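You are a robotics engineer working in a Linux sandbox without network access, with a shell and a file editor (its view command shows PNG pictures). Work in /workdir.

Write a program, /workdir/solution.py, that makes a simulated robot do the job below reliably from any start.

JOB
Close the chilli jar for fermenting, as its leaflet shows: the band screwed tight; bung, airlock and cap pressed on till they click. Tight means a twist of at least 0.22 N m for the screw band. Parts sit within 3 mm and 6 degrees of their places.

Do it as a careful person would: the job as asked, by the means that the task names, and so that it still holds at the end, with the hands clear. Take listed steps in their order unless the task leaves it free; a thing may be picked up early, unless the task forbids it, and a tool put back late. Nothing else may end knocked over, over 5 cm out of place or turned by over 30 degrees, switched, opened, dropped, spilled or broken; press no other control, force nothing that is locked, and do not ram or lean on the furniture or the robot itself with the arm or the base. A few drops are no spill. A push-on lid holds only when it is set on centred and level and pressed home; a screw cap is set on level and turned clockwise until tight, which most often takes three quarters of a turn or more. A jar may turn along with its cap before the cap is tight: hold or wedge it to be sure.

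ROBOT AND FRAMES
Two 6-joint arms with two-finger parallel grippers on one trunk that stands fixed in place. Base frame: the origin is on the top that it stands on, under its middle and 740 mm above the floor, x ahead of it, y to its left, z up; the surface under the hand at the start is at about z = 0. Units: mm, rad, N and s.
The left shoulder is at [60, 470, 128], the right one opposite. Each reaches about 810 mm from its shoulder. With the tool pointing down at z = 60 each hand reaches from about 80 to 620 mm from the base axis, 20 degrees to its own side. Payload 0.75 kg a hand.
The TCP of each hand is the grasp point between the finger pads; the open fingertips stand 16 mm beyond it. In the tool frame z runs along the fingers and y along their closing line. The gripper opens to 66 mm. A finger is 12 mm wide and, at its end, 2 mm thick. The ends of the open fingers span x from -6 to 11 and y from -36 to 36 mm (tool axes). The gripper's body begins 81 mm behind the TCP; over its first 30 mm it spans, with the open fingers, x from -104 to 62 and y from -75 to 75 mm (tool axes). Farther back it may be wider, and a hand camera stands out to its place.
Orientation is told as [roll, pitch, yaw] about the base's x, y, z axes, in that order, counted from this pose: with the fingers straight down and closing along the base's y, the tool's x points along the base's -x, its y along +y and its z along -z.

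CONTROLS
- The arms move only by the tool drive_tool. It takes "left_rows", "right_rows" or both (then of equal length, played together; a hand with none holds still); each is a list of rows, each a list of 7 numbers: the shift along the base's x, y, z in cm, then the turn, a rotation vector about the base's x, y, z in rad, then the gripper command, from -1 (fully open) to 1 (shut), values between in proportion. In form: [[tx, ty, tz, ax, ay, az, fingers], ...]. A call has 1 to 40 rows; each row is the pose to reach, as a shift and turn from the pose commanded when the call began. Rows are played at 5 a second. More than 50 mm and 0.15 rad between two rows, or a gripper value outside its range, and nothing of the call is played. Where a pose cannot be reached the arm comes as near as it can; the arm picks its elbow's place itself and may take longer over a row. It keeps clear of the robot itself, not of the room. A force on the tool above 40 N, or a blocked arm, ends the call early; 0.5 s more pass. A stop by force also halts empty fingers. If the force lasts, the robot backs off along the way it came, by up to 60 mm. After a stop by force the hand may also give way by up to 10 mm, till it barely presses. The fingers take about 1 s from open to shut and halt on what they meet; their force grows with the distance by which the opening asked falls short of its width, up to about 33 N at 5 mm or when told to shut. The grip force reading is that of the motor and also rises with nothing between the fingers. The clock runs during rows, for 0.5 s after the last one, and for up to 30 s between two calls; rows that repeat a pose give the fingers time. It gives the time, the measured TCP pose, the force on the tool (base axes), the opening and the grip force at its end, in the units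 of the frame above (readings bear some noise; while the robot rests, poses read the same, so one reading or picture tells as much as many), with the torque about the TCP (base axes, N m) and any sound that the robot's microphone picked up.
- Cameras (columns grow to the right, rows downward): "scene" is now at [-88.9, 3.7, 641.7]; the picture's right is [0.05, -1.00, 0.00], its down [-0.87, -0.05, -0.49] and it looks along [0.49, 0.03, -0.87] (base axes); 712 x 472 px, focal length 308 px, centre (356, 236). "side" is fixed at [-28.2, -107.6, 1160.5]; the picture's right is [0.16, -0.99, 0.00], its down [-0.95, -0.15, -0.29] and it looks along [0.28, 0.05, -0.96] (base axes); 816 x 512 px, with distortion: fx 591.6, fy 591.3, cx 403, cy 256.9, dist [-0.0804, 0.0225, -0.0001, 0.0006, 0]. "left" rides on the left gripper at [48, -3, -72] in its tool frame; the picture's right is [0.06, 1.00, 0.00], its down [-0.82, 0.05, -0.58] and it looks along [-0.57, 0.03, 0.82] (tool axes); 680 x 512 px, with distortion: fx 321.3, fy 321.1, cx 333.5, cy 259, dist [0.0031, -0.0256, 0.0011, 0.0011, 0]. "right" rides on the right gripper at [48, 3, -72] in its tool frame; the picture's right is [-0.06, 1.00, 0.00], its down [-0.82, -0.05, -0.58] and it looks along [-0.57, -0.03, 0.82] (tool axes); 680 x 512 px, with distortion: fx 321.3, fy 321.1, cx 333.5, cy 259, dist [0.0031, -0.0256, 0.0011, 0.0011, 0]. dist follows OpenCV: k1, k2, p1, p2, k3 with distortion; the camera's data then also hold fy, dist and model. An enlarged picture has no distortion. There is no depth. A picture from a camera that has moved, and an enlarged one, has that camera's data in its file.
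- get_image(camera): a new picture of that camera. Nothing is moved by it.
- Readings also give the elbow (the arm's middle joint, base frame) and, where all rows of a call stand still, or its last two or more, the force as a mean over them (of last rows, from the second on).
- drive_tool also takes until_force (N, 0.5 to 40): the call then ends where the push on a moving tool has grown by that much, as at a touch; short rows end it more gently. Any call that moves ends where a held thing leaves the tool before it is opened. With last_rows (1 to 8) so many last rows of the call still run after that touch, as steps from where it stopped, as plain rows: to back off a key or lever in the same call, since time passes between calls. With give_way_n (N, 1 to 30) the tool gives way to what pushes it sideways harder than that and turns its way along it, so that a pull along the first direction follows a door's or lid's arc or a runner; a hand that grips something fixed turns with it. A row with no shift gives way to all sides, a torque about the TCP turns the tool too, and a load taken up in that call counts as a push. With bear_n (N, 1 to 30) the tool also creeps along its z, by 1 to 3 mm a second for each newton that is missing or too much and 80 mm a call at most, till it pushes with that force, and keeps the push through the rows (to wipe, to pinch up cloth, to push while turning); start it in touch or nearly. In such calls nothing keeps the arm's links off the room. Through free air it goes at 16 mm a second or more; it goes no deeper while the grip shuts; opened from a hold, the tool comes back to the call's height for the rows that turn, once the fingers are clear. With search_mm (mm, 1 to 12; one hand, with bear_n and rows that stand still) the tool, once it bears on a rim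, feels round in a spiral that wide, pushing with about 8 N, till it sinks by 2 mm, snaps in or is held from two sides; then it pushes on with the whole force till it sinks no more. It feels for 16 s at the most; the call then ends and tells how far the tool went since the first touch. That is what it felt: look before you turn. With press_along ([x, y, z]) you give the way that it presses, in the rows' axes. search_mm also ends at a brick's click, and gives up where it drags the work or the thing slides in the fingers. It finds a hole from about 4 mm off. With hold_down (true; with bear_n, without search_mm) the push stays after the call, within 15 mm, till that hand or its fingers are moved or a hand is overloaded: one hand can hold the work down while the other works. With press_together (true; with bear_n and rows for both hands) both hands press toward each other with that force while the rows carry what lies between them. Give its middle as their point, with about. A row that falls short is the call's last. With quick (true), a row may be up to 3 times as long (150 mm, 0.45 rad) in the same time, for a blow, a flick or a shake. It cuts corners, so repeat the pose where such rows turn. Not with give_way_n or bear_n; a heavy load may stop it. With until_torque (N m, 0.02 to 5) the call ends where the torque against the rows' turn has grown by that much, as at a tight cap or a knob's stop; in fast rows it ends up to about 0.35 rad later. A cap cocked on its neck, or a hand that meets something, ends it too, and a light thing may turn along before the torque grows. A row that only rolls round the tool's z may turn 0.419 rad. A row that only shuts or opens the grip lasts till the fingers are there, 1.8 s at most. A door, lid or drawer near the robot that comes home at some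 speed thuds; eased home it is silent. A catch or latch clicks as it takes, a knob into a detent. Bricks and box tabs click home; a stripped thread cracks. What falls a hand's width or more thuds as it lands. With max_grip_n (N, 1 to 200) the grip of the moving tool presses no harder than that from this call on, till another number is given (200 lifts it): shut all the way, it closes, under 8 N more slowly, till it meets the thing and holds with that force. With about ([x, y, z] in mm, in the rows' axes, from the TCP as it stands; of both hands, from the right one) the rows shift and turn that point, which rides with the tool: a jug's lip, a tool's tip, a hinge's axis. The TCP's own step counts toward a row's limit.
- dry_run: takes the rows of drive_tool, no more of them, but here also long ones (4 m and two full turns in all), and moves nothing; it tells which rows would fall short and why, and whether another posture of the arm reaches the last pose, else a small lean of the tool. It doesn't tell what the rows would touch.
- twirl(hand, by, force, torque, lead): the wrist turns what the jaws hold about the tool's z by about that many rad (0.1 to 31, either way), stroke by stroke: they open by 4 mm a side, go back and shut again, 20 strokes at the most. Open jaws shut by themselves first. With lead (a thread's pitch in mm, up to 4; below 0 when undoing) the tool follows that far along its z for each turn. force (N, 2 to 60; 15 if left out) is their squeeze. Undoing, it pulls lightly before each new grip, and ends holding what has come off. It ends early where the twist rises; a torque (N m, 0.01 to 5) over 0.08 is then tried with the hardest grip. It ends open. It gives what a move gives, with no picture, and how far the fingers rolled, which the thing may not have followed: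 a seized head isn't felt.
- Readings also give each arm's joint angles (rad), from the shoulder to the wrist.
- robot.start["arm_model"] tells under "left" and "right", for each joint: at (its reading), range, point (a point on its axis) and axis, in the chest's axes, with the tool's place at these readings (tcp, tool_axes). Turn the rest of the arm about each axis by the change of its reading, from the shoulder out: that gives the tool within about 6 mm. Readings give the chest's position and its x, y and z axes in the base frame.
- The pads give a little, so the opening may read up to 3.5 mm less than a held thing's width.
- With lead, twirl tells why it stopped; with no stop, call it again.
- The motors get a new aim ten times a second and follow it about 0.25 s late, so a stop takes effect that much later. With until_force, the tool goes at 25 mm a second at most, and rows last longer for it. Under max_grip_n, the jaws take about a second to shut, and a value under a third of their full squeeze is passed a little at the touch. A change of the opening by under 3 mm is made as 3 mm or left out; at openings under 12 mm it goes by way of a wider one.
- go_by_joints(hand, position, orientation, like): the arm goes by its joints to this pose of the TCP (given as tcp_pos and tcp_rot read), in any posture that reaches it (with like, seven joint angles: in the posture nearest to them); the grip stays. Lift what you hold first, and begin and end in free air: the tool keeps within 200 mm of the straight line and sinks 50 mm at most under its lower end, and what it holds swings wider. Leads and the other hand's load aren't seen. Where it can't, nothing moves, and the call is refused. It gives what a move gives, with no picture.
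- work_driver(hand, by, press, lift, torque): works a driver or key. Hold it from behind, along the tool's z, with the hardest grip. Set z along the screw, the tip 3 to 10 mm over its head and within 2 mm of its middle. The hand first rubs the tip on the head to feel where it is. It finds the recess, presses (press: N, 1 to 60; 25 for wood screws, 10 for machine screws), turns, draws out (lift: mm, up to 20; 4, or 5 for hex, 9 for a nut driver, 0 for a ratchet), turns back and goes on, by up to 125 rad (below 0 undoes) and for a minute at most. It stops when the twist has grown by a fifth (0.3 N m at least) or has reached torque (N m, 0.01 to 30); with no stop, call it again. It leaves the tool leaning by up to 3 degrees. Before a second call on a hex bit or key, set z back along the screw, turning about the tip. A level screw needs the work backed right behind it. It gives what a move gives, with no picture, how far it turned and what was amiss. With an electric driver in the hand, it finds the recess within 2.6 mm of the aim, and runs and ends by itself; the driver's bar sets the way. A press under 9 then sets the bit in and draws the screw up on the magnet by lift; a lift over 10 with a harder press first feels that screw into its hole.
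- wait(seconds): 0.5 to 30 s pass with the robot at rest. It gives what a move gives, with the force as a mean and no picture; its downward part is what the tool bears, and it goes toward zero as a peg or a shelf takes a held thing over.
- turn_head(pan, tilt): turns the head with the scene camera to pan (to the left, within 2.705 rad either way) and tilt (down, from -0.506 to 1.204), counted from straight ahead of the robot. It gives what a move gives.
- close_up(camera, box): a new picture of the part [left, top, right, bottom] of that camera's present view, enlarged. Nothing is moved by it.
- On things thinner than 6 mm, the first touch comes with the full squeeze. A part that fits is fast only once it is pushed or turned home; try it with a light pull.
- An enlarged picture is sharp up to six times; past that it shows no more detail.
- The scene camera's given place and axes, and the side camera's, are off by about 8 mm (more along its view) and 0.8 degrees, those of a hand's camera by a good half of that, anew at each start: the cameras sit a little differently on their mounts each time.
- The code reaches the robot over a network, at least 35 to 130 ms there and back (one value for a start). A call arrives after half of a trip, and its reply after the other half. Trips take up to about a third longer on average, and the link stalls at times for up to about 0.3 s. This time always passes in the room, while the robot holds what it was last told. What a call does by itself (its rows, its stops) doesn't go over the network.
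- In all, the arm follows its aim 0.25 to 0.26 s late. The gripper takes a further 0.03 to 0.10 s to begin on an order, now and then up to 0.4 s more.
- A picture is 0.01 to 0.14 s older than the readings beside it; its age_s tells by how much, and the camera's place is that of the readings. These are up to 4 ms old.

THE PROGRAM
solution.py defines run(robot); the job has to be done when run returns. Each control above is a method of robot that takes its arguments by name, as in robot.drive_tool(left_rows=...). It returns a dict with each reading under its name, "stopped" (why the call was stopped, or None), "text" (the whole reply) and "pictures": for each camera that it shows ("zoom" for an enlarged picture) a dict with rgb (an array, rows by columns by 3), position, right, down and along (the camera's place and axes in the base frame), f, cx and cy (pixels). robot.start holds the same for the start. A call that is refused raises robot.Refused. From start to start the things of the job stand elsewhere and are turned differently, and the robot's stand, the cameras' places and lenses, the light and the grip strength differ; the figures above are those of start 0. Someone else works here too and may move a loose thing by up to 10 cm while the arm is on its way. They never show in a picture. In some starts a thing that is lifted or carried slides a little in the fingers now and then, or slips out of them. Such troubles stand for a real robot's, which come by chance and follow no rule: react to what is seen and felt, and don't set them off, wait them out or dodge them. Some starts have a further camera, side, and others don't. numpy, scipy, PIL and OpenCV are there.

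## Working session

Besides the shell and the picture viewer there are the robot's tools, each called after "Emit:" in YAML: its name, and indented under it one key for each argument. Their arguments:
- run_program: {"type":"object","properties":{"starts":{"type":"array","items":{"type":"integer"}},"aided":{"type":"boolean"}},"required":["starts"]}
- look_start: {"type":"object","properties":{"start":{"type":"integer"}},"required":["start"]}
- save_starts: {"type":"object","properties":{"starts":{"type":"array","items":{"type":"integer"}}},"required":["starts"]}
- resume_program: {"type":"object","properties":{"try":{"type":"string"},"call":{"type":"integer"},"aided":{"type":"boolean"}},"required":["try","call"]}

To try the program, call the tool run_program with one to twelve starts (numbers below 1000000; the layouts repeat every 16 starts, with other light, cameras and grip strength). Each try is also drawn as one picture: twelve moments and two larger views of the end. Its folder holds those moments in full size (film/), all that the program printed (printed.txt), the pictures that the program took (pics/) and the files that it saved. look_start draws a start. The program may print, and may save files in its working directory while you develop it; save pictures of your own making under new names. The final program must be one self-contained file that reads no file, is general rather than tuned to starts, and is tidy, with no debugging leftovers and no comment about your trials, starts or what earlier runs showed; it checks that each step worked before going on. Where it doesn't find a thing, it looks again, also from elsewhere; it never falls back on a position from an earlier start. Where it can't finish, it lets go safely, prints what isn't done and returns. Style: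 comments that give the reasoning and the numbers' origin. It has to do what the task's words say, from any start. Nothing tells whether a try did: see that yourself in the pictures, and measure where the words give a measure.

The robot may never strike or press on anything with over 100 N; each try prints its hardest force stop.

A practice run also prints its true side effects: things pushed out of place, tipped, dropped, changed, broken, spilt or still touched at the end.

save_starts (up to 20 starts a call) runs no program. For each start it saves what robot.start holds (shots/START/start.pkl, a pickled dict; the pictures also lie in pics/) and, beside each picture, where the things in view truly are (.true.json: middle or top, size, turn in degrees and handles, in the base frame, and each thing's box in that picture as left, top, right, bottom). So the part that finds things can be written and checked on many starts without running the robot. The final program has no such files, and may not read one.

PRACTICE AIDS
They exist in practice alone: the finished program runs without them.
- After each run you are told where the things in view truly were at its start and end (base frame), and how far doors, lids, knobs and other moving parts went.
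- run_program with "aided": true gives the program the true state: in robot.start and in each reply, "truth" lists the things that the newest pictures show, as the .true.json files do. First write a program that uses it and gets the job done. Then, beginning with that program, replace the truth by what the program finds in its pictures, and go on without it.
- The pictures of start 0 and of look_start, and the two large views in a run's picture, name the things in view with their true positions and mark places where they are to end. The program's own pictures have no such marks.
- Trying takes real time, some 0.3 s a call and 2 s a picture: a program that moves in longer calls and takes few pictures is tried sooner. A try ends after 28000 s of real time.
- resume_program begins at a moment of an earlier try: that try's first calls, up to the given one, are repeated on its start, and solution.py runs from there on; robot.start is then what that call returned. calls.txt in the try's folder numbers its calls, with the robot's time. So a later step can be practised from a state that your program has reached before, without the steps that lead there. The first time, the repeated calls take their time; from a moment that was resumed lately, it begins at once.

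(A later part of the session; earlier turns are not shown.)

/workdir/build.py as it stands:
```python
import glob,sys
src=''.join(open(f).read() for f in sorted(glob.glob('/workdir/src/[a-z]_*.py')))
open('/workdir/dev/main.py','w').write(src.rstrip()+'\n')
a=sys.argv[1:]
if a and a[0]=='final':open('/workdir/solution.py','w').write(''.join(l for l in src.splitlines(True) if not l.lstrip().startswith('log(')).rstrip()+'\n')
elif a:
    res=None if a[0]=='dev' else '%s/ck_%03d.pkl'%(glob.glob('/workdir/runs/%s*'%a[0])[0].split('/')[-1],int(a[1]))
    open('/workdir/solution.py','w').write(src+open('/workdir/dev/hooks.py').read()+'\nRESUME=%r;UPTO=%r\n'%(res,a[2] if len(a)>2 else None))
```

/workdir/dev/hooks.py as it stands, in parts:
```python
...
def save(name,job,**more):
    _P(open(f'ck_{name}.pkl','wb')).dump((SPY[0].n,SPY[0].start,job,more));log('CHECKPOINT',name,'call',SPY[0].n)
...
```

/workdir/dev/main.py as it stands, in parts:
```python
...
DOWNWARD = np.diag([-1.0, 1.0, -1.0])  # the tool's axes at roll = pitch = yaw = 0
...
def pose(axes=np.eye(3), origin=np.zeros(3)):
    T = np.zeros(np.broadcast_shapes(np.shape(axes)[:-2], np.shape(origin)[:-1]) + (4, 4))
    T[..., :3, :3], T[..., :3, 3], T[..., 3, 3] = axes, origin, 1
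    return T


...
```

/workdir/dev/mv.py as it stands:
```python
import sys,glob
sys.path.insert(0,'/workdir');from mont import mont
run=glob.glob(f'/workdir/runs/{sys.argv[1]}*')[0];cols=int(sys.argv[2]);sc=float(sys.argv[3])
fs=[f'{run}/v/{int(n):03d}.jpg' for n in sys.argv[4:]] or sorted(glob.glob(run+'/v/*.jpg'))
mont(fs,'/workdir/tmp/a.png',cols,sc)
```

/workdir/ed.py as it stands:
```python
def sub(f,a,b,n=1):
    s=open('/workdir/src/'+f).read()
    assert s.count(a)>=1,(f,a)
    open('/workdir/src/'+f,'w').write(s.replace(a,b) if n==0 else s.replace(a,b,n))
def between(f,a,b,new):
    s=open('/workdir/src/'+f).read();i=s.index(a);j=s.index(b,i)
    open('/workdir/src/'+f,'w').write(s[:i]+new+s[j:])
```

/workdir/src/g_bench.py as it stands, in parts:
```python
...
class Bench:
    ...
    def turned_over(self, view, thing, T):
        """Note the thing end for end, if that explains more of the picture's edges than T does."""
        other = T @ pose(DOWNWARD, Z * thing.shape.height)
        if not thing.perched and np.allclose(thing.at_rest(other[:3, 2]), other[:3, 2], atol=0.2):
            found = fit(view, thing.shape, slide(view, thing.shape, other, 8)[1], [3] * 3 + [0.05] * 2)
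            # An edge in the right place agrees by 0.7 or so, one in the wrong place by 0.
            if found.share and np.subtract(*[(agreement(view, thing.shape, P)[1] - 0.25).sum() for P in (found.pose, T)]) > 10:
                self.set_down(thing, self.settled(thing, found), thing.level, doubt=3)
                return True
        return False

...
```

```bash
cd /workdir && cat > tmp/e.py <<'EOF'
from ed import *
sub('g_bench.py', """        other = T @ pose(DOWNWARD, Z * thing.shape.height)
""", """        # One that stands is turned on the spot; one that lies about its widest stretch, which is what a wrong fit has hit.
        radii, heights = thing.shape.section.T
        wide = heights if abs(T[2, 2]) > 0.9 else heights[radii > 0.9 * thing.shape.radius]
        other = T @ pose(DOWNWARD, Z * (wide.min() + wide.max()))
""")
EOF
PYTHONPATH=. python3 tmp/e.py; python3 build.py
for r in 056_start162 054_start130 056_start163; do echo == $r; grep -a -n "^STEP\|TROUBLE\|^PICK\|^SETON\|airlock sup\|airlock like" runs/$r/log.txt | awk '/STEP airlock/{p=1} /SETON/{p=0} p' | grep -v "sup 0.[01]\|like 0.0\|like -" | cut -c1-150 | head -70; done
```

```text
== 056_start162
1701:STEP airlock t 546.7 cpu 62
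1702:PICK airlock left cost 6.7 lean 40 at [230. 250.  16.] [-0.98 -0.21  0.  ] q [ 1.67  0.18  2.43 -0.94  1.12  2.57]
1712:  v350 airlock sup 0.39 sh 1.00 at [232.1 250.4  16. ] ax [-55.9 -12.5   0.2] d [ 1.5  0.8 -1. ]
1714:TROUBLE the airlock is not where it was
1717:STEP airlock t 558.5 cpu 63
1721:  v354 airlock sup 0.44 sh 1.00 at [229.9 248.5  20.1] ax [-56.  -12.3   0.2] d [ 3.   1.6 -6.8]
1722:  v354 airlock like 0.46
1723:  v354 airlock sup 0.46 sh 1.00 at [233.4 250.5  13.1] ax [-56.  -12.   -0.1] d [ 1.8  0.  -2.9]
1724:  v354 airlock like 0.47
1725:  v354 airlock sup 0.38 sh 1.00 at [194.  272.9  19.9] ax [ 30.5 -48.5  -0.2] d [-1.3 -0.7 -2.4]
1726:  v354 airlock like 0.14
1729:  v354 airlock sup 0.66 sh 0.13 at [290.4 240.6  14.8] ax [ 16.  -55.   -0.1] d [-1.9  0.5 -1.1]
1739:  v354 airlock sup 0.32 sh 1.00 at [232.6 322.8  24.6] ax [-56.2 -11.4  -0.6] d [ 0.  -1.2  0.9]
1741:  v354 airlock sup 0.36 sh 1.00 at [199.7 296.   21.5] ax [-1.9 57.3 -0.2] d [ 2.7  0.8 -1.3]
1743:  v354 airlock sup 0.36 sh 1.00 at [206.4 296.4  22.6] ax [-13.3  55.7   0.1] d [-0.3 -0.8 -0.8]
1745:  v354 airlock sup 0.37 sh 1.00 at [186.8 368.8  19.3] ax [  6.9 -56.9   0. ] d [-6.4  1.4 -1.9]
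1746:  v354 airlock like 0.12
1747:  v354 airlock sup 0.72 sh 0.07 at [332.  200.4  24.5] ax [-55.2 -15.4   0. ] d [-0.7  1.8  0. ]
1749:  v354 airlock sup 0.85 sh 0.17 at [260.6 212.5  22.3] ax [ 55.5 -14.4   0. ] d [1.1 4.  2.1]
1753:  v354 airlock sup 0.66 sh 0.23 at [279.4 169.4  10. ] ax [-14.8  55.4  -0.1] d [ 0.4 -0.4 -0.1]
1754:  v354 airlock sup 0.36 sh 0.24 at [315.4 160.6  23.6] ax [-29.5  49.1  -0. ] d [-1.1  1.5 -0.4]
1760:  v354 airlock like 0.11
1761:  v354 airlock sup 0.21 sh 1.00 at [194.1 233.2  62.2] ax [  0.   -0.1 -57.3] d [-0.4 -0.1 -0.6]
1762:  v354 airlock like 0.16
1763:  v354 airlock sup 0.70 sh 0.09 at [299.7 190.1  63.9] ax [ -0.    0.  -57.3] d [-1.2 -0.3 -0.8]
1766:  v354 airlock sup 0.70 sh 0.10 at [294.8 188.1  71.1] ax [ -0.    0.  -57.3] d [-1.  -0.3 -0.7]
1768:  v355 airlock sup 0.44 sh 1.00 at [230.3 248.5  19.4] ax [-56.  -12.2   0.1] d [ 4.3  2.  -8. ]
1769:  v355 airlock like 0.47
1770:  v355 airlock sup 0.37 sh 1.00 at [152.7 231.1  14.2] ax [55.6 13.7 -0.1] d [ 2.8  3.5 -6.8]
1771:  v355 airlock like 0.36
1772:  v355 airlock sup 0.28 sh 1.00 at [172.7 259.5  23.9] ax [ 30.9 -48.3  -0.1] d [-1.8 -1.4 -1.5]
1773:  v355 airlock like 0.11
1774:  v355 airlock sup 0.48 sh 1.00 at [233.7 250.6  12.6] ax [-56.1 -11.9  -0.1] d [ 2.1 -0.2 -3.4]
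1775:  v355 airlock like 0.47
1781:  v355 airlock sup 0.47 sh 0.28 at [236.  155.2   3.1] ax [53.8 19.8  0. ] d [ 0.2 -4.6 -1.1]
1783:  v355 airlock sup 0.73 sh 0.51 at [261.3 217.8   6.4] ax [ 19.5 -53.9  -0.1] d [-0.4  0.3 -0.2]
1784:  v355 airlock like 0.49
1789:  v355 airlock sup 0.53 sh 0.37 at [366.5 -18.7  17. ] ax [ -1.7 -57.3   0.3] d [-3.7  4.3 -3.1]
1790:  v355 airlock sup 0.32 sh 0.67 at [399.7 -69.1  21.8] ax [-57.2   2.4  -0.1] d [-0.4 -1.8 -0.2]
1791:  v355 airlock like 0.20
1792:  v355 airlock sup 0.56 sh 0.37 at [362.8 -17.5  21.2] ax [ -0.6 -57.3   0.2] d [-1.  -0.9 -0.3]
1793:  v355 airlock sup 0.53 sh 0.37 at [365.2 -18.4  18.8] ax [ -1.6 -57.3   0.3] d [-2.8  3.4 -2.6]
1794:  v355 airlock sup 0.32 sh 0.67 at [398.4 -68.8  23.6] ax [-57.2   2.4  -0.1] d [-0.3 -2.1 -0.2]
1795:  v355 airlock like 0.20
1796:  v355 airlock sup 0.26 sh 0.59 at [ 350.2 -101.7   20. ] ax [12.3 56.  -0.1] d [1.3 0.4 0.7]
1797:  v355 airlock like 0.18
1798:  v355 airlock sup 0.36 sh 1.00 at [233.1 321.1  22.4] ax [-56.7  -8.5  -0.3] d [ 1.  -2.6 -1.1]
1800:  v355 airlock sup 0.38 sh 1.00 at [187.3 370.   17. ] ax [  7.4 -56.8   0.1] d [-6.2  3.1 -4.3]
1801:  v355 airlock like 0.11
1802:  v355 airlock sup 0.38 sh 1.00 at [202.4 295.   24. ] ax [-6.2 57.  -0.3] d [ 5.4 -0.4  1.3]
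1804:  v355 airlock sup 0.35 sh 1.00 at [239.1 317.3  31.1] ax [-56.9  -6.9  -0.2] d [0.7 9.8 5.6]
1805:  v355 airlock like 0.13
1806:  v355 airlock sup 0.56 sh 0.37 at [363.4 -17.6  20.5] ax [ -0.6 -57.3   0.1] d [-1.7 -2.2 -0.5]
1807:  v355 airlock sup 0.31 sh 0.76 at [355.6 -17.6  12.2] ax [ -8.9 -56.6  -0.2] d [-0.   1.5  0.5]
1809:  v356 airlock sup 0.45 sh 1.00 at [230.2 248.5  19.7] ax [-56.  -12.3   0.1] d [ 3.3  2.2 -7.1]
1810:  v356 airlock like 0.46
1811:  v356 airlock sup 0.29 sh 1.00 at [172.9 259.4  22.8] ax [ 31.7 -47.7   0.1] d [-2.5 -2.2 -2.1]
1813:  v356 airlock sup 0.22 sh 1.00 at [ 44.1 578.6  24.3] ax [56.4 -9.9  0.2] d [-0.6 -4.3 -3.9]
1816:  v356 airlock like 0.14
1820:  v356 airlock like 0.14
1821:  v356 airlock sup 0.48 sh 1.00 at [233.3 250.4  13.2] ax [-56.  -12.   -0.1] d [ 1.8 -0.3 -2.8]
1822:  v356 airlock like 0.47
1823:  v356 airlock sup 0.39 sh 1.00 at [194.1 272.9  20.6] ax [ 30.4 -48.6  -0.2] d [-1.  -0.3 -1.5]
1824:  v356 airlock like 0.12
1825:  v356 airlock sup 0.22 sh 1.00 at [175.1 585.1  20.3] ax [-55.7  13.5  -0.3] d [ 0.4 -0.9 -1.6]
1826:  v356 airlock like 0.14
1827:  v356 airlock sup 0.24 sh 1.00 at [175.5 625.   22.4] ax [-56.1 -11.7  -0.5] d [ 1.1 -2.3 -1. ]
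1828:  v356 airlock like 0.11
1829:  v356 airlock sup 0.27 sh 1.00 at [176.2 609.8  23. ] ax [-57.3   0.3  -0.1] d [-0.   0.3 -0. ]
1835:  v356 airlock sup 0.22 sh 1.00 at [174.3 577.8  22.2] ax [-55.6  13.7  -0.3] d [0.6 0.6 0.1]
== 054_start130
1289:STEP airlock t 518.7 cpu 46
1290:PICK airlock left cost 6.7 lean 40 at [231. 252.  16.] [-0.98 -0.21  0.  ] q [ 1.66  0.18  2.43 -0.94  1.12  2.56]
1300:  v325 airlock sup 0.33 sh 1.00 at [231.9 251.9  15.7] ax [-56.  -12.    0.4] d [ 0.7 -0.3 -0.7]
1302:TROUBLE the airlock is not where it was
1305:STEP airlock t 531.2 cpu 47
1309:  v329 airlock sup 0.57 sh 1.00 at [229.4 250.   20. ] ax [-56.  -12.2   0.1] d [ 5.   1.7 -7.8]
1310:  v329 airlock like 0.58
1311:  v329 airlock sup 0.49 sh 1.00 at [149.9 233.4  17.4] ax [56.  12.1  0.2] d [ 1.1  3.8 -4.2]
1312:  v329 airlock like 0.44
1313:  v329 airlock sup 0.59 sh 1.00 at [231.8 251.8  15.1] ax [-56. -12.  -0.] d [ 0.4 -1.5  1.2]
1314:  v329 airlock like 0.57
1315:  v329 airlock sup 0.49 sh 1.00 at [152.7 235.8  11.3] ax [56.1 11.9  0.5] d [-2.7  0.7  3.8]
1316:  v329 airlock like 0.44
1329:  v329 airlock sup 0.32 sh 1.00 at [231.8 324.8  23.3] ax [-56.3 -10.8  -0.5] d [ 1.5 -1.4  0.4]
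1331:  v329 airlock sup 0.39 sh 1.00 at [192.6 296.4  21.6] ax [-6.6 56.9 -0.1] d [-3.  -0.4 -0.8]
1332:  v329 airlock like 0.14
1333:  v329 airlock sup 0.35 sh 1.00 at [207.  300.1  18.6] ax [-14.   55.6  -0.1] d [ 1.9  1.3 -4.4]
1335:  v329 airlock sup 0.38 sh 1.00 at [184.2 368.8  20.6] ax [  7.6 -56.8  -0.2] d [-7.1 -0.1  0.1]
1336:  v329 airlock like 0.14
1342:  v329 airlock sup 0.41 sh 0.15 at [265.7 230.6   4.7] ax [ 55.8 -13.   -0. ] d [ 1.  -1.5  0.1]
1345:  v329 airlock sup 0.39 sh 1.00 at [192.6 296.2  21.8] ax [-6.8 56.9 -0.1] d [-3.4 -0.6 -0.8]
1346:  v329 airlock like 0.14
1347:  v329 airlock sup 0.35 sh 1.00 at [206.6 299.7  19.2] ax [-13.8  55.6  -0. ] d [ 0.9  1.6 -4.1]
1349:  v329 airlock sup 0.33 sh 1.00 at [227.6 357.3  21. ] ax [-56.8  -7.2  -0.4] d [ 2.4 -3.8 -1.9]
1350:  v329 airlock like 0.11
1351:  v329 airlock sup 0.32 sh 1.00 at [183.2 298.5  19.2] ax [11.8 56.1  0. ] d [2.9 0.3 0.2]
1354:  v329 airlock like 0.15
1356:  v329 airlock like 0.17
1360:  v329 airlock sup 0.23 sh 1.00 at [198.7 337.5  73. ] ax [  0.    0.1 -57.3] d [ 1.1 -0.6 -1. ]
1363:  v329 airlock sup 0.24 sh 1.00 at [199.6 336.4  73.3] ax [  0.1   0.1 -57.3] d [ 2.2 -1.2 -0.7]
1368:  v333 airlock sup 0.47 sh 1.00 at [151.4 233.8  15.5] ax [56.  12.  -0.4] d [-0.4  1.4 -1.6]
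1369:  v333 airlock like 0.54
1370:  v333 airlock sup 0.58 sh 1.00 at [231.5 251.1  15.6] ax [-56.  -12.1  -0.1] d [-0.1 -3.5 -3.2]
1371:  v333 airlock like 0.66
1372:  v333 airlock sup 0.58 sh 1.00 at [231.5 251.1  15.5] ax [-56.  -12.1  -0.1] d [ 0.2 -2.2 -0.7]
1373:  v333 airlock like 0.66
1374:  v333 airlock sup 0.47 sh 1.00 at [151.4 233.8  15.4] ax [56.  12.  -0.4] d [-0.1  2.5  1.1]
1375:  v333 airlock like 0.54
1376:  v333 airlock sup 0.41 sh 0.36 at [270.7 197.4  18.5] ax [-54.4 -17.8  -0.6] d [ 0.4  2.  -1.3]
1377:  v333 airlock sup 0.29 sh 0.33 at [204.5 167.4  13.2] ax [49.2 29.4  0.1] d [ 2.9 -4.1 -2.9]
1378:  v333 airlock sup 0.30 sh 0.47 at [206.3 164.7  19.3] ax [42.7 38.2 -0. ] d [-3.5  2.6  1.9]
1379:  v333 airlock like 0.15
1380:  v333 airlock sup 0.37 sh 0.32 at [225.5 150.3  21.5] ax [33.1 46.8 -0.2] d [ 1.3 -2.7  1.6]
1381:  v333 airlock sup 0.24 sh 0.58 at [266.1 223.4  21.8] ax [-41.2 -39.8   0. ] d [-3.2  2.8  5.1]
1382:  v333 airlock like 0.11
1383:  v333 airlock sup 0.46 sh 0.43 at [268.5 198.3  21.6] ax [-54.  -19.1  -0.4] d [-0.8  2.  -1.5]
1384:  v333 airlock sup 0.27 sh 0.52 at [206.4 165.5  21.6] ax [41.2 39.9 -0.3] d [-1.3 -0.1  0. ]
1385:  v333 airlock like 0.11
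1386:  v333 airlock sup 0.58 sh 1.00 at [231.5 251.1  15.5] ax [-56.  -12.1  -0.1] d [0.5 0.2 3.7]
1387:  v333 airlock like 0.66
1388:  v333 airlock sup 0.58 sh 1.00 at [231.5 251.1  15.5] ax [-56.  -12.1  -0.1] d [ 1.  -2.2 -1.7]
1389:  v333 airlock like 0.66
1390:  v333 airlock sup 0.30 sh 0.56 at [209.7 292.1  12.4] ax [-7.8 56.8  0.1] d [-3.5 -2.   1.8]
1391:  v333 airlock like 0.11
1394:  v333 airlock sup 0.23 sh 0.56 at [266.5 223.   21. ] ax [-41.3 -39.7   0. ] d [-1.6  2.7  3.9]
1396:  v333 airlock sup 0.22 sh 0.56 at [263.6 225.   17. ] ax [-28.3 -49.8   0. ] d [ 0.2  1.  -1.1]
1398:  v333 airlock sup 0.31 sh 0.19 at [235.4 215.6  22.3] ax [ 28.9 -49.5  -0. ] d [-0.7 -1.1  1.2]
1399:  v333 airlock sup 0.25 sh 0.33 at [224.2 212.   18. ] ax [ 47.7 -31.7  -0. ] d [ 1.3  0.2 -0.9]
1401:  v333 airlock like 0.20
1403:  v333 airlock like 0.20
1404:  v333 airlock sup 0.48 sh 0.27 at [221.8 184.3  69.3] ax [ -0.3   0.1 -57.3] d [0.8 0.8 2. ]
1405:  v333 airlock sup 0.48 sh 0.27 at [243.2 198.1  69.3] ax [  0.    0.3 -57.3] d [-1.   1.5  2.8]
1406:  v333 airlock sup 0.46 sh 0.28 at [242.5 200.1  74. ] ax [ -0.1   0.2 -57.3] d [-3.1  2.5  1.9]
1407:  v333 airlock sup 0.49 sh 0.27 at [242.8 198.5  70.7] ax [ -0.    0.4 -57.3] d [-2.6 -0.5  3.9]
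1409:PICK airlock left cost 8.7 lean 40 at [231. 251.  16.] [-0.98 -0.21  0.  ] q [ 1.66  0.18  2.43 -0.95  1.12  2.56]
1419:  v339 airlock sup 0.33 sh 1.00 at [231.9 251.8  15.8] ax [-56.1 -11.7   0.4] d [ 0.6 -0.4 -0.6]
1421:TROUBLE the airlock is not where it was
1424:STEP airlock t 559.7 cpu 53
1428:  v343 airlock sup 0.49 sh 1.00 at [150.  233.5  17.2] ax [56.  12.1  0.2] d [ 1.8  3.4 -4.1]
1429:  v343 airlock like 0.44
== 056_start163
2672:STEP airlock t 708.2 cpu 97
2673:PICK airlock right cost 5.7 lean 70 at [188. -36.  16.] [ 0.55 -0.84  0.  ] q [-1.06  0.32  1.89 -0.46  0.82  1.32]
2685:TROUBLE the airlock is not where it was
2688:STEP airlock t 727.2 cpu 98
2692:  v431 airlock sup 0.55 sh 0.60 at [234.4 -51.1  15.4] ax [-23.4  52.3   0.1] d [-4.  -1.6 -1.6]
2693:  v431 airlock like 0.49
2694:  v431 airlock sup 0.68 sh 0.54 at [202.5  24.2  13.4] ax [ 22.6 -52.7   0. ] d [-5.9 -2.3 -2.3]
2695:  v431 airlock like 0.70
2696:  v431 airlock sup 0.54 sh 0.60 at [233.  -51.3  17.3] ax [-22.6  52.6   0. ] d [3.9 1.8 0.9]
2697:  v431 airlock like 0.51
2698:  v431 airlock sup 0.70 sh 0.53 at [200.8  24.   15.3] ax [ 23.5 -52.3  -0.1] d [5.3 3.  2.3]
2699:  v431 airlock like 0.68
2700:  v431 airlock sup 0.69 sh 0.53 at [200.1  24.1  16.8] ax [ 23.4 -52.3  -0.1] d [3.9 2.6 0.8]
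2701:  v431 airlock like 0.69
2704:  v431 airlock sup 0.68 sh 0.54 at [201.7  24.3  14.8] ax [ 22.6 -52.7   0. ] d [-5.5 -2.4 -2.8]
2705:  v431 airlock like 0.70
2711:  v431 airlock sup 0.78 sh 0.16 at [149.3   1.   15.3] ax [49.1 29.5  0. ] d [ 1.4 -3.5  0.7]
2712:  v431 airlock sup 0.83 sh 0.20 at [154.5  -5.8  15.3] ax [41.1 39.9  0. ] d [ 1.9 -2.   1. ]
2718:  v431 airlock sup 0.53 sh 0.53 at [137.3  45.8  21.5] ax [-14.7 -55.4  -1. ] d [-1.4  0.6 -0.9]
2719:  v431 airlock like 0.52
2720:  v431 airlock sup 0.67 sh 0.53 at [198.8  24.7  20.3] ax [ 22.7 -52.6  -0.1] d [-4.9 -2.1 -4.7]
2721:  v431 airlock like 0.69
2722:  v431 airlock sup 0.68 sh 0.53 at [197.1  24.5  22.2] ax [ 23.6 -52.2  -0.2] d [ 5.1  2.3 -0.7]
2723:  v431 airlock like 0.67
2725:  v431 airlock sup 0.69 sh 0.53 at [200.9  24.1  15.4] ax [ 23.3 -52.3  -0.1] d [2.5 2.5 0.8]
2726:  v431 airlock like 0.69
2729:  v431 airlock sup 0.24 sh 0.91 at [270.7  -6.7  19.7] ax [-55.5 -14.4  -0.1] d [-0.6 -0.1  0.3]
2730:  v431 airlock like 0.14
2731:  v431 airlock sup 0.55 sh 0.60 at [236.4 -51.5  11.5] ax [-23.3  52.3   0.1] d [-4.2  1.1  0.5]
2732:  v431 airlock like 0.50
2733:  v431 airlock sup 0.29 sh 0.44 at [249.5 -41.5  12.6] ax [-40.3  40.7   0. ] d [-1.5 -1.4 -0.8]
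2735:PICK airlock right cost 6.2 lean 50 at [201.  24.  16.] [ 0.39 -0.92  0.  ] q [-1.    0.41  1.9  -1.05  0.68  1.7 ]
2744:  v437 airlock sup 0.63 sh 1.00 at [200.1  23.7  16.5] ax [ 23.1 -52.4   0.3] d [-0.6 -0.6 -0.5]
2745:  v437 airlock like 0.75
2747:  v439 airlock sup 0.57 sh 1.00 at [199.6  24.5  16.6] ax [ 23.2 -52.4  -0. ] d [-0.6  0.3 -0.4]
2748:  v439 airlock like 0.76
2749:  v439 airlock sup 0.22 sh 1.00 at [229.8 -38.3   7.3] ax [-23.   52.5   0. ] d [-0.6 -1.   1.2]
2760:STEP airlock t 758.9 cpu 101
2810:STEP airlock t 797.5 cpu 103
2817:  v476 airlock sup 0.53 sh 1.00 at [138.4  17.3 116.8] ax [ 0.  -0.2 57.3] d [ 0.1  0.3 -1. ]
2818:  v476 airlock like 0.68
2819:  v476 airlock like 0.68
2845:STEP airlock t 832.4 cpu 104
2851:STEP float t 835.5 cpu 104
2852:PICK float left cost 1.1 lean 0 at [221. 267.   0.] [0. 0. 1.] q [ 0.9  -0.12  2.37 -0.03  0.91  0.08]
2878:STEP float t 864.8 cpu 106
```

```bash
cd /workdir && for r in 056_start162 054_start130; do echo == $r; grep -a -n -B3 "TROUBLE\|^PICK airlock\|^SETON airlock" runs/$r/log.txt | grep -a -v "#\|CHECKPOINT\|^--" | awk '/PICK airlock/{p=1} p' | cut -c1-150 | head -50; done; python3 dev/mv.py 056_start162 2 0.9 350 354; cp tmp/a.png tmp/b.png;  python3 dev/mv.py 054_start130 2 0.9 325 333; python3 -c "
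from PIL import Image
a,b=Image.open('tmp/a.png'),Image.open('tmp/b.png');c=Image.new('RGB',(max(a.width,b.width),a.height+b.height));c.paste(b,(0,0));c.paste(a,(0,b.height));c.save('tmp/a.png')"
```

```text
== 056_start162
1702:PICK airlock left cost 6.7 lean 40 at [230. 250.  16.] [-0.98 -0.21  0.  ] q [ 1.67  0.18  2.43 -0.94  1.12  2.57]
1711-  v350 float sup 0.69 sh 1.00 at [269.2  88.8  -0.8] ax [-0.1 -0.1 57.3] d [ 2.3 -1.7  0.3]
1712-  v350 airlock sup 0.39 sh 1.00 at [232.1 250.4  16. ] ax [-55.9 -12.5   0.2] d [ 1.5  0.8 -1. ]
1713-  v350 airlock like 0.08
1714:TROUBLE the airlock is not where it was
2118-  v364 airlock like 0.09
2119-  v364 airlock sup 0.60 sh 0.19 at [255.3 199.5  66.7] ax [  0.2   0.  -57.3] d [ 1.9 -1.2 -0.3]
2120-FOUND airlock [232. 250.  16.] [-0.98 -0.21  0.  ] 0.0
2121:PICK airlock left cost 8.7 lean 40 at [232. 250.  16.] [-0.98 -0.21  0.  ] q [ 1.66  0.18  2.43 -0.94  1.12  2.56]
2127-  v370 float sup 0.69 sh 1.00 at [268.8  88.9  -0.6] ax [-0.2 -0.1 57.3] d [ 1.7 -1.1 -0.1]
2128-  v370 airlock sup 0.38 sh 1.00 at [232.1 250.7  15.9] ax [-55.9 -12.5   0.2] d [ 0.4  0.5 -0.6]
2129-  v370 airlock like 0.07
2130:TROUBLE the airlock is not where it was
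2546-  v384 airlock sup 0.31 sh 0.54 at [221.  203.9  58.5] ax [ -0.3  -0.  -57.3] d [ 2.4 -2.1 -2.8]
2547-  v384 airlock like 0.04
2548-FOUND airlock [232. 249.  16.] [-0.98 -0.21  0.  ] 0.0
2549:PICK airlock left cost 10.7 lean 40 at [232. 249.  16.] [-0.98 -0.21  0.  ] q [ 1.66  0.18  2.43 -0.94  1.12  2.56]
2555-  v390 float sup 0.69 sh 1.00 at [268.7  88.8  -0.6] ax [-0.2 -0.  57.3] d [ 1.6 -1.1  0.4]
2556-  v390 airlock sup 0.39 sh 1.00 at [231.8 250.5  15.8] ax [-55.9 -12.4   0.3] d [ 0.2  0.1 -0.1]
2557-  v390 airlock like 0.07
2558:TROUBLE the airlock is not where it was
2962-  v404 airlock like 0.02
2963-  v404 airlock sup 0.51 sh 0.23 at [251.8 201.   67.9] ax [  0.2   0.2 -57.3] d [-1.5  0.4  1. ]
2964-FOUND airlock [274. 347.  32.] [-0.96 -0.28  0.  ] 16.0
2965:PICK airlock left cost 7.0 lean 40 at [274. 347.  32.] [-0.96 -0.28  0.  ] q [ 1.45 -0.08  2.72 -1.06  1.05  2.54]
2973-  v410 airlock sup 0.17 sh 1.00 at [278.6 334.6  39.8] ax [-55.6 -13.7   0.1] d [0.1 0.9 0.9]
2974-  v410 airlock like 0.00
2975:TROUBLE the airlock is not where it was
3398-  v424 airlock sup 0.20 sh 0.69 at [205.2 324.4  55.8] ax [ -0.2   0.4 -57.3] d [ 1.3  0.2 -2.5]
3399-  v424 airlock like 0.01
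3400-FOUND airlock [281. 346.  16.] [-0.97 -0.26  0.  ] 0.0
3401:TROUBLE neither hand can bring the airlock nearer to its seat
3802-  v437 airlock like 0.03
3803-  v437 airlock sup 0.59 sh 0.21 at [254.6 200.2  67.6] ax [  0.2   0.1 -57.3] d [ 1.3 -0.6  0.7]
3804-FOUND airlock [282. 345.  16.] [-0.97 -0.24  0.  ] 0.0
3805:TROUBLE neither hand can bring the airlock nearer to its seat
4213-  v450 airlock like 0.03
4214-  v450 airlock nofit
4215-FOUND airlock [232. 249.  16.] [-0.98 -0.21  0.  ] 0.0
4216:PICK airlock left cost 10.9 lean 60 at [232. 249.  16.] [-0.98 -0.21  0.  ] q [ 1.47 -0.12  2.61 -0.95  0.7   2.51]
4241-STEP airlock t 778.3 cpu 163
4242:SETON airlock q [ 1.57 -0.06  2.24 -1.12  1.28 -1.05]
== 054_start130
1290:PICK airlock left cost 6.7 lean 40 at [231. 252.  16.] [-0.98 -0.21  0.  ] q [ 1.66  0.18  2.43 -0.94  1.12  2.56]
1299-  v325 float sup 0.67 sh 0.91 at [268.6  91.1  -0.1] ax [-0.4  0.2 57.3] d [ 2.6 -2.2 -0.3]
1300-  v325 airlock sup 0.33 sh 1.00 at [231.9 251.9  15.7] ax [-56.  -12.    0.4] d [ 0.7 -0.3 -0.7]
1301-  v325 airlock like 0.06
1302:TROUBLE the airlock is not where it was
1406-  v333 airlock sup 0.46 sh 0.28 at [242.5 200.1  74. ] ax [ -0.1   0.2 -57.3] d [-3.1  2.5  1.9]
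1407-  v333 airlock sup 0.49 sh 0.27 at [242.8 198.5  70.7] ax [ -0.    0.4 -57.3] d [-2.6 -0.5  3.9]
1408-FOUND airlock [231. 251.  16.] [-0.98 -0.21  0.  ] 0.0
1409:PICK airlock left cost 8.7 lean 40 at [231. 251.  16.] [-0.98 -0.21  0.  ] q [ 1.66  0.18  2.43 -0.95  1.12  2.56]
1418-  v339 float sup 0.65 sh 0.95 at [268.3  90.9  -0.1] ax [-0.4  0.3 57.3] d [ 2.2 -1.9  0.3]
1419-  v339 airlock sup 0.33 sh 1.00 at [231.9 251.8  15.8] ax [-56.1 -11.7   0.4] d [ 0.6 -0.4 -0.6]
1420-  v339 airlock like 0.06
1421:TROUBLE the airlock is not where it was
1838-  v353 airlock sup 0.46 sh 0.31 at [220.6 187.4  75. ] ax [ -0.2   0.2 -57.3] d [-1.5  4.7  3.7]
1839-  v353 airlock sup 0.51 sh 0.23 at [247.  197.2  66.7] ax [ -0.   -0.1 -57.3] d [ 0.3  1.  -0.9]
1840-FOUND airlock [231. 251.  16.] [-0.98 -0.21  0.  ] 0.0
1841:PICK airlock left cost 10.7 lean 40 at [231. 251.  16.] [-0.98 -0.21  0.  ] q [ 1.66  0.18  2.43 -0.95  1.12  2.55]
1850-  v359 float sup 0.67 sh 0.96 at [268.1  90.5  -0.3] ax [-0.5  0.3 57.3] d [ 1.8 -1.8 -0. ]
1851-  v359 airlock sup 0.33 sh 1.00 at [231.6 251.6  15.7] ax [-56.1 -11.8   0.4] d [ 0.3 -0.  -0.3]
1852-  v359 airlock like 0.07
1853:TROUBLE the airlock is not where it was
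2263-  v373 airlock sup 0.49 sh 0.28 at [220.3 185.2  73.9] ax [ -0.2   0.1 -57.3] d [-0.6  1.7  3. ]
2264-  v373 airlock sup 0.47 sh 0.27 at [243.9 198.8  71.2] ax [ -0.1   0.2 -57.3] d [ 0.  -1.6  5.3]
2265-FOUND airlock [232. 251.  16.] [-0.98 -0.21  0.  ] 0.0
2266:PICK airlock left cost 10.9 lean 60 at [232. 251.  16.] [-0.98 -0.21  0.  ] q [ 1.47 -0.11  2.61 -0.95  0.7   2.5 ]
2296-STEP airlock t 656.1 cpu 86
2297:SETON airlock q [ 1.57 -0.04  2.21 -1.12  1.29 -1.06]
```

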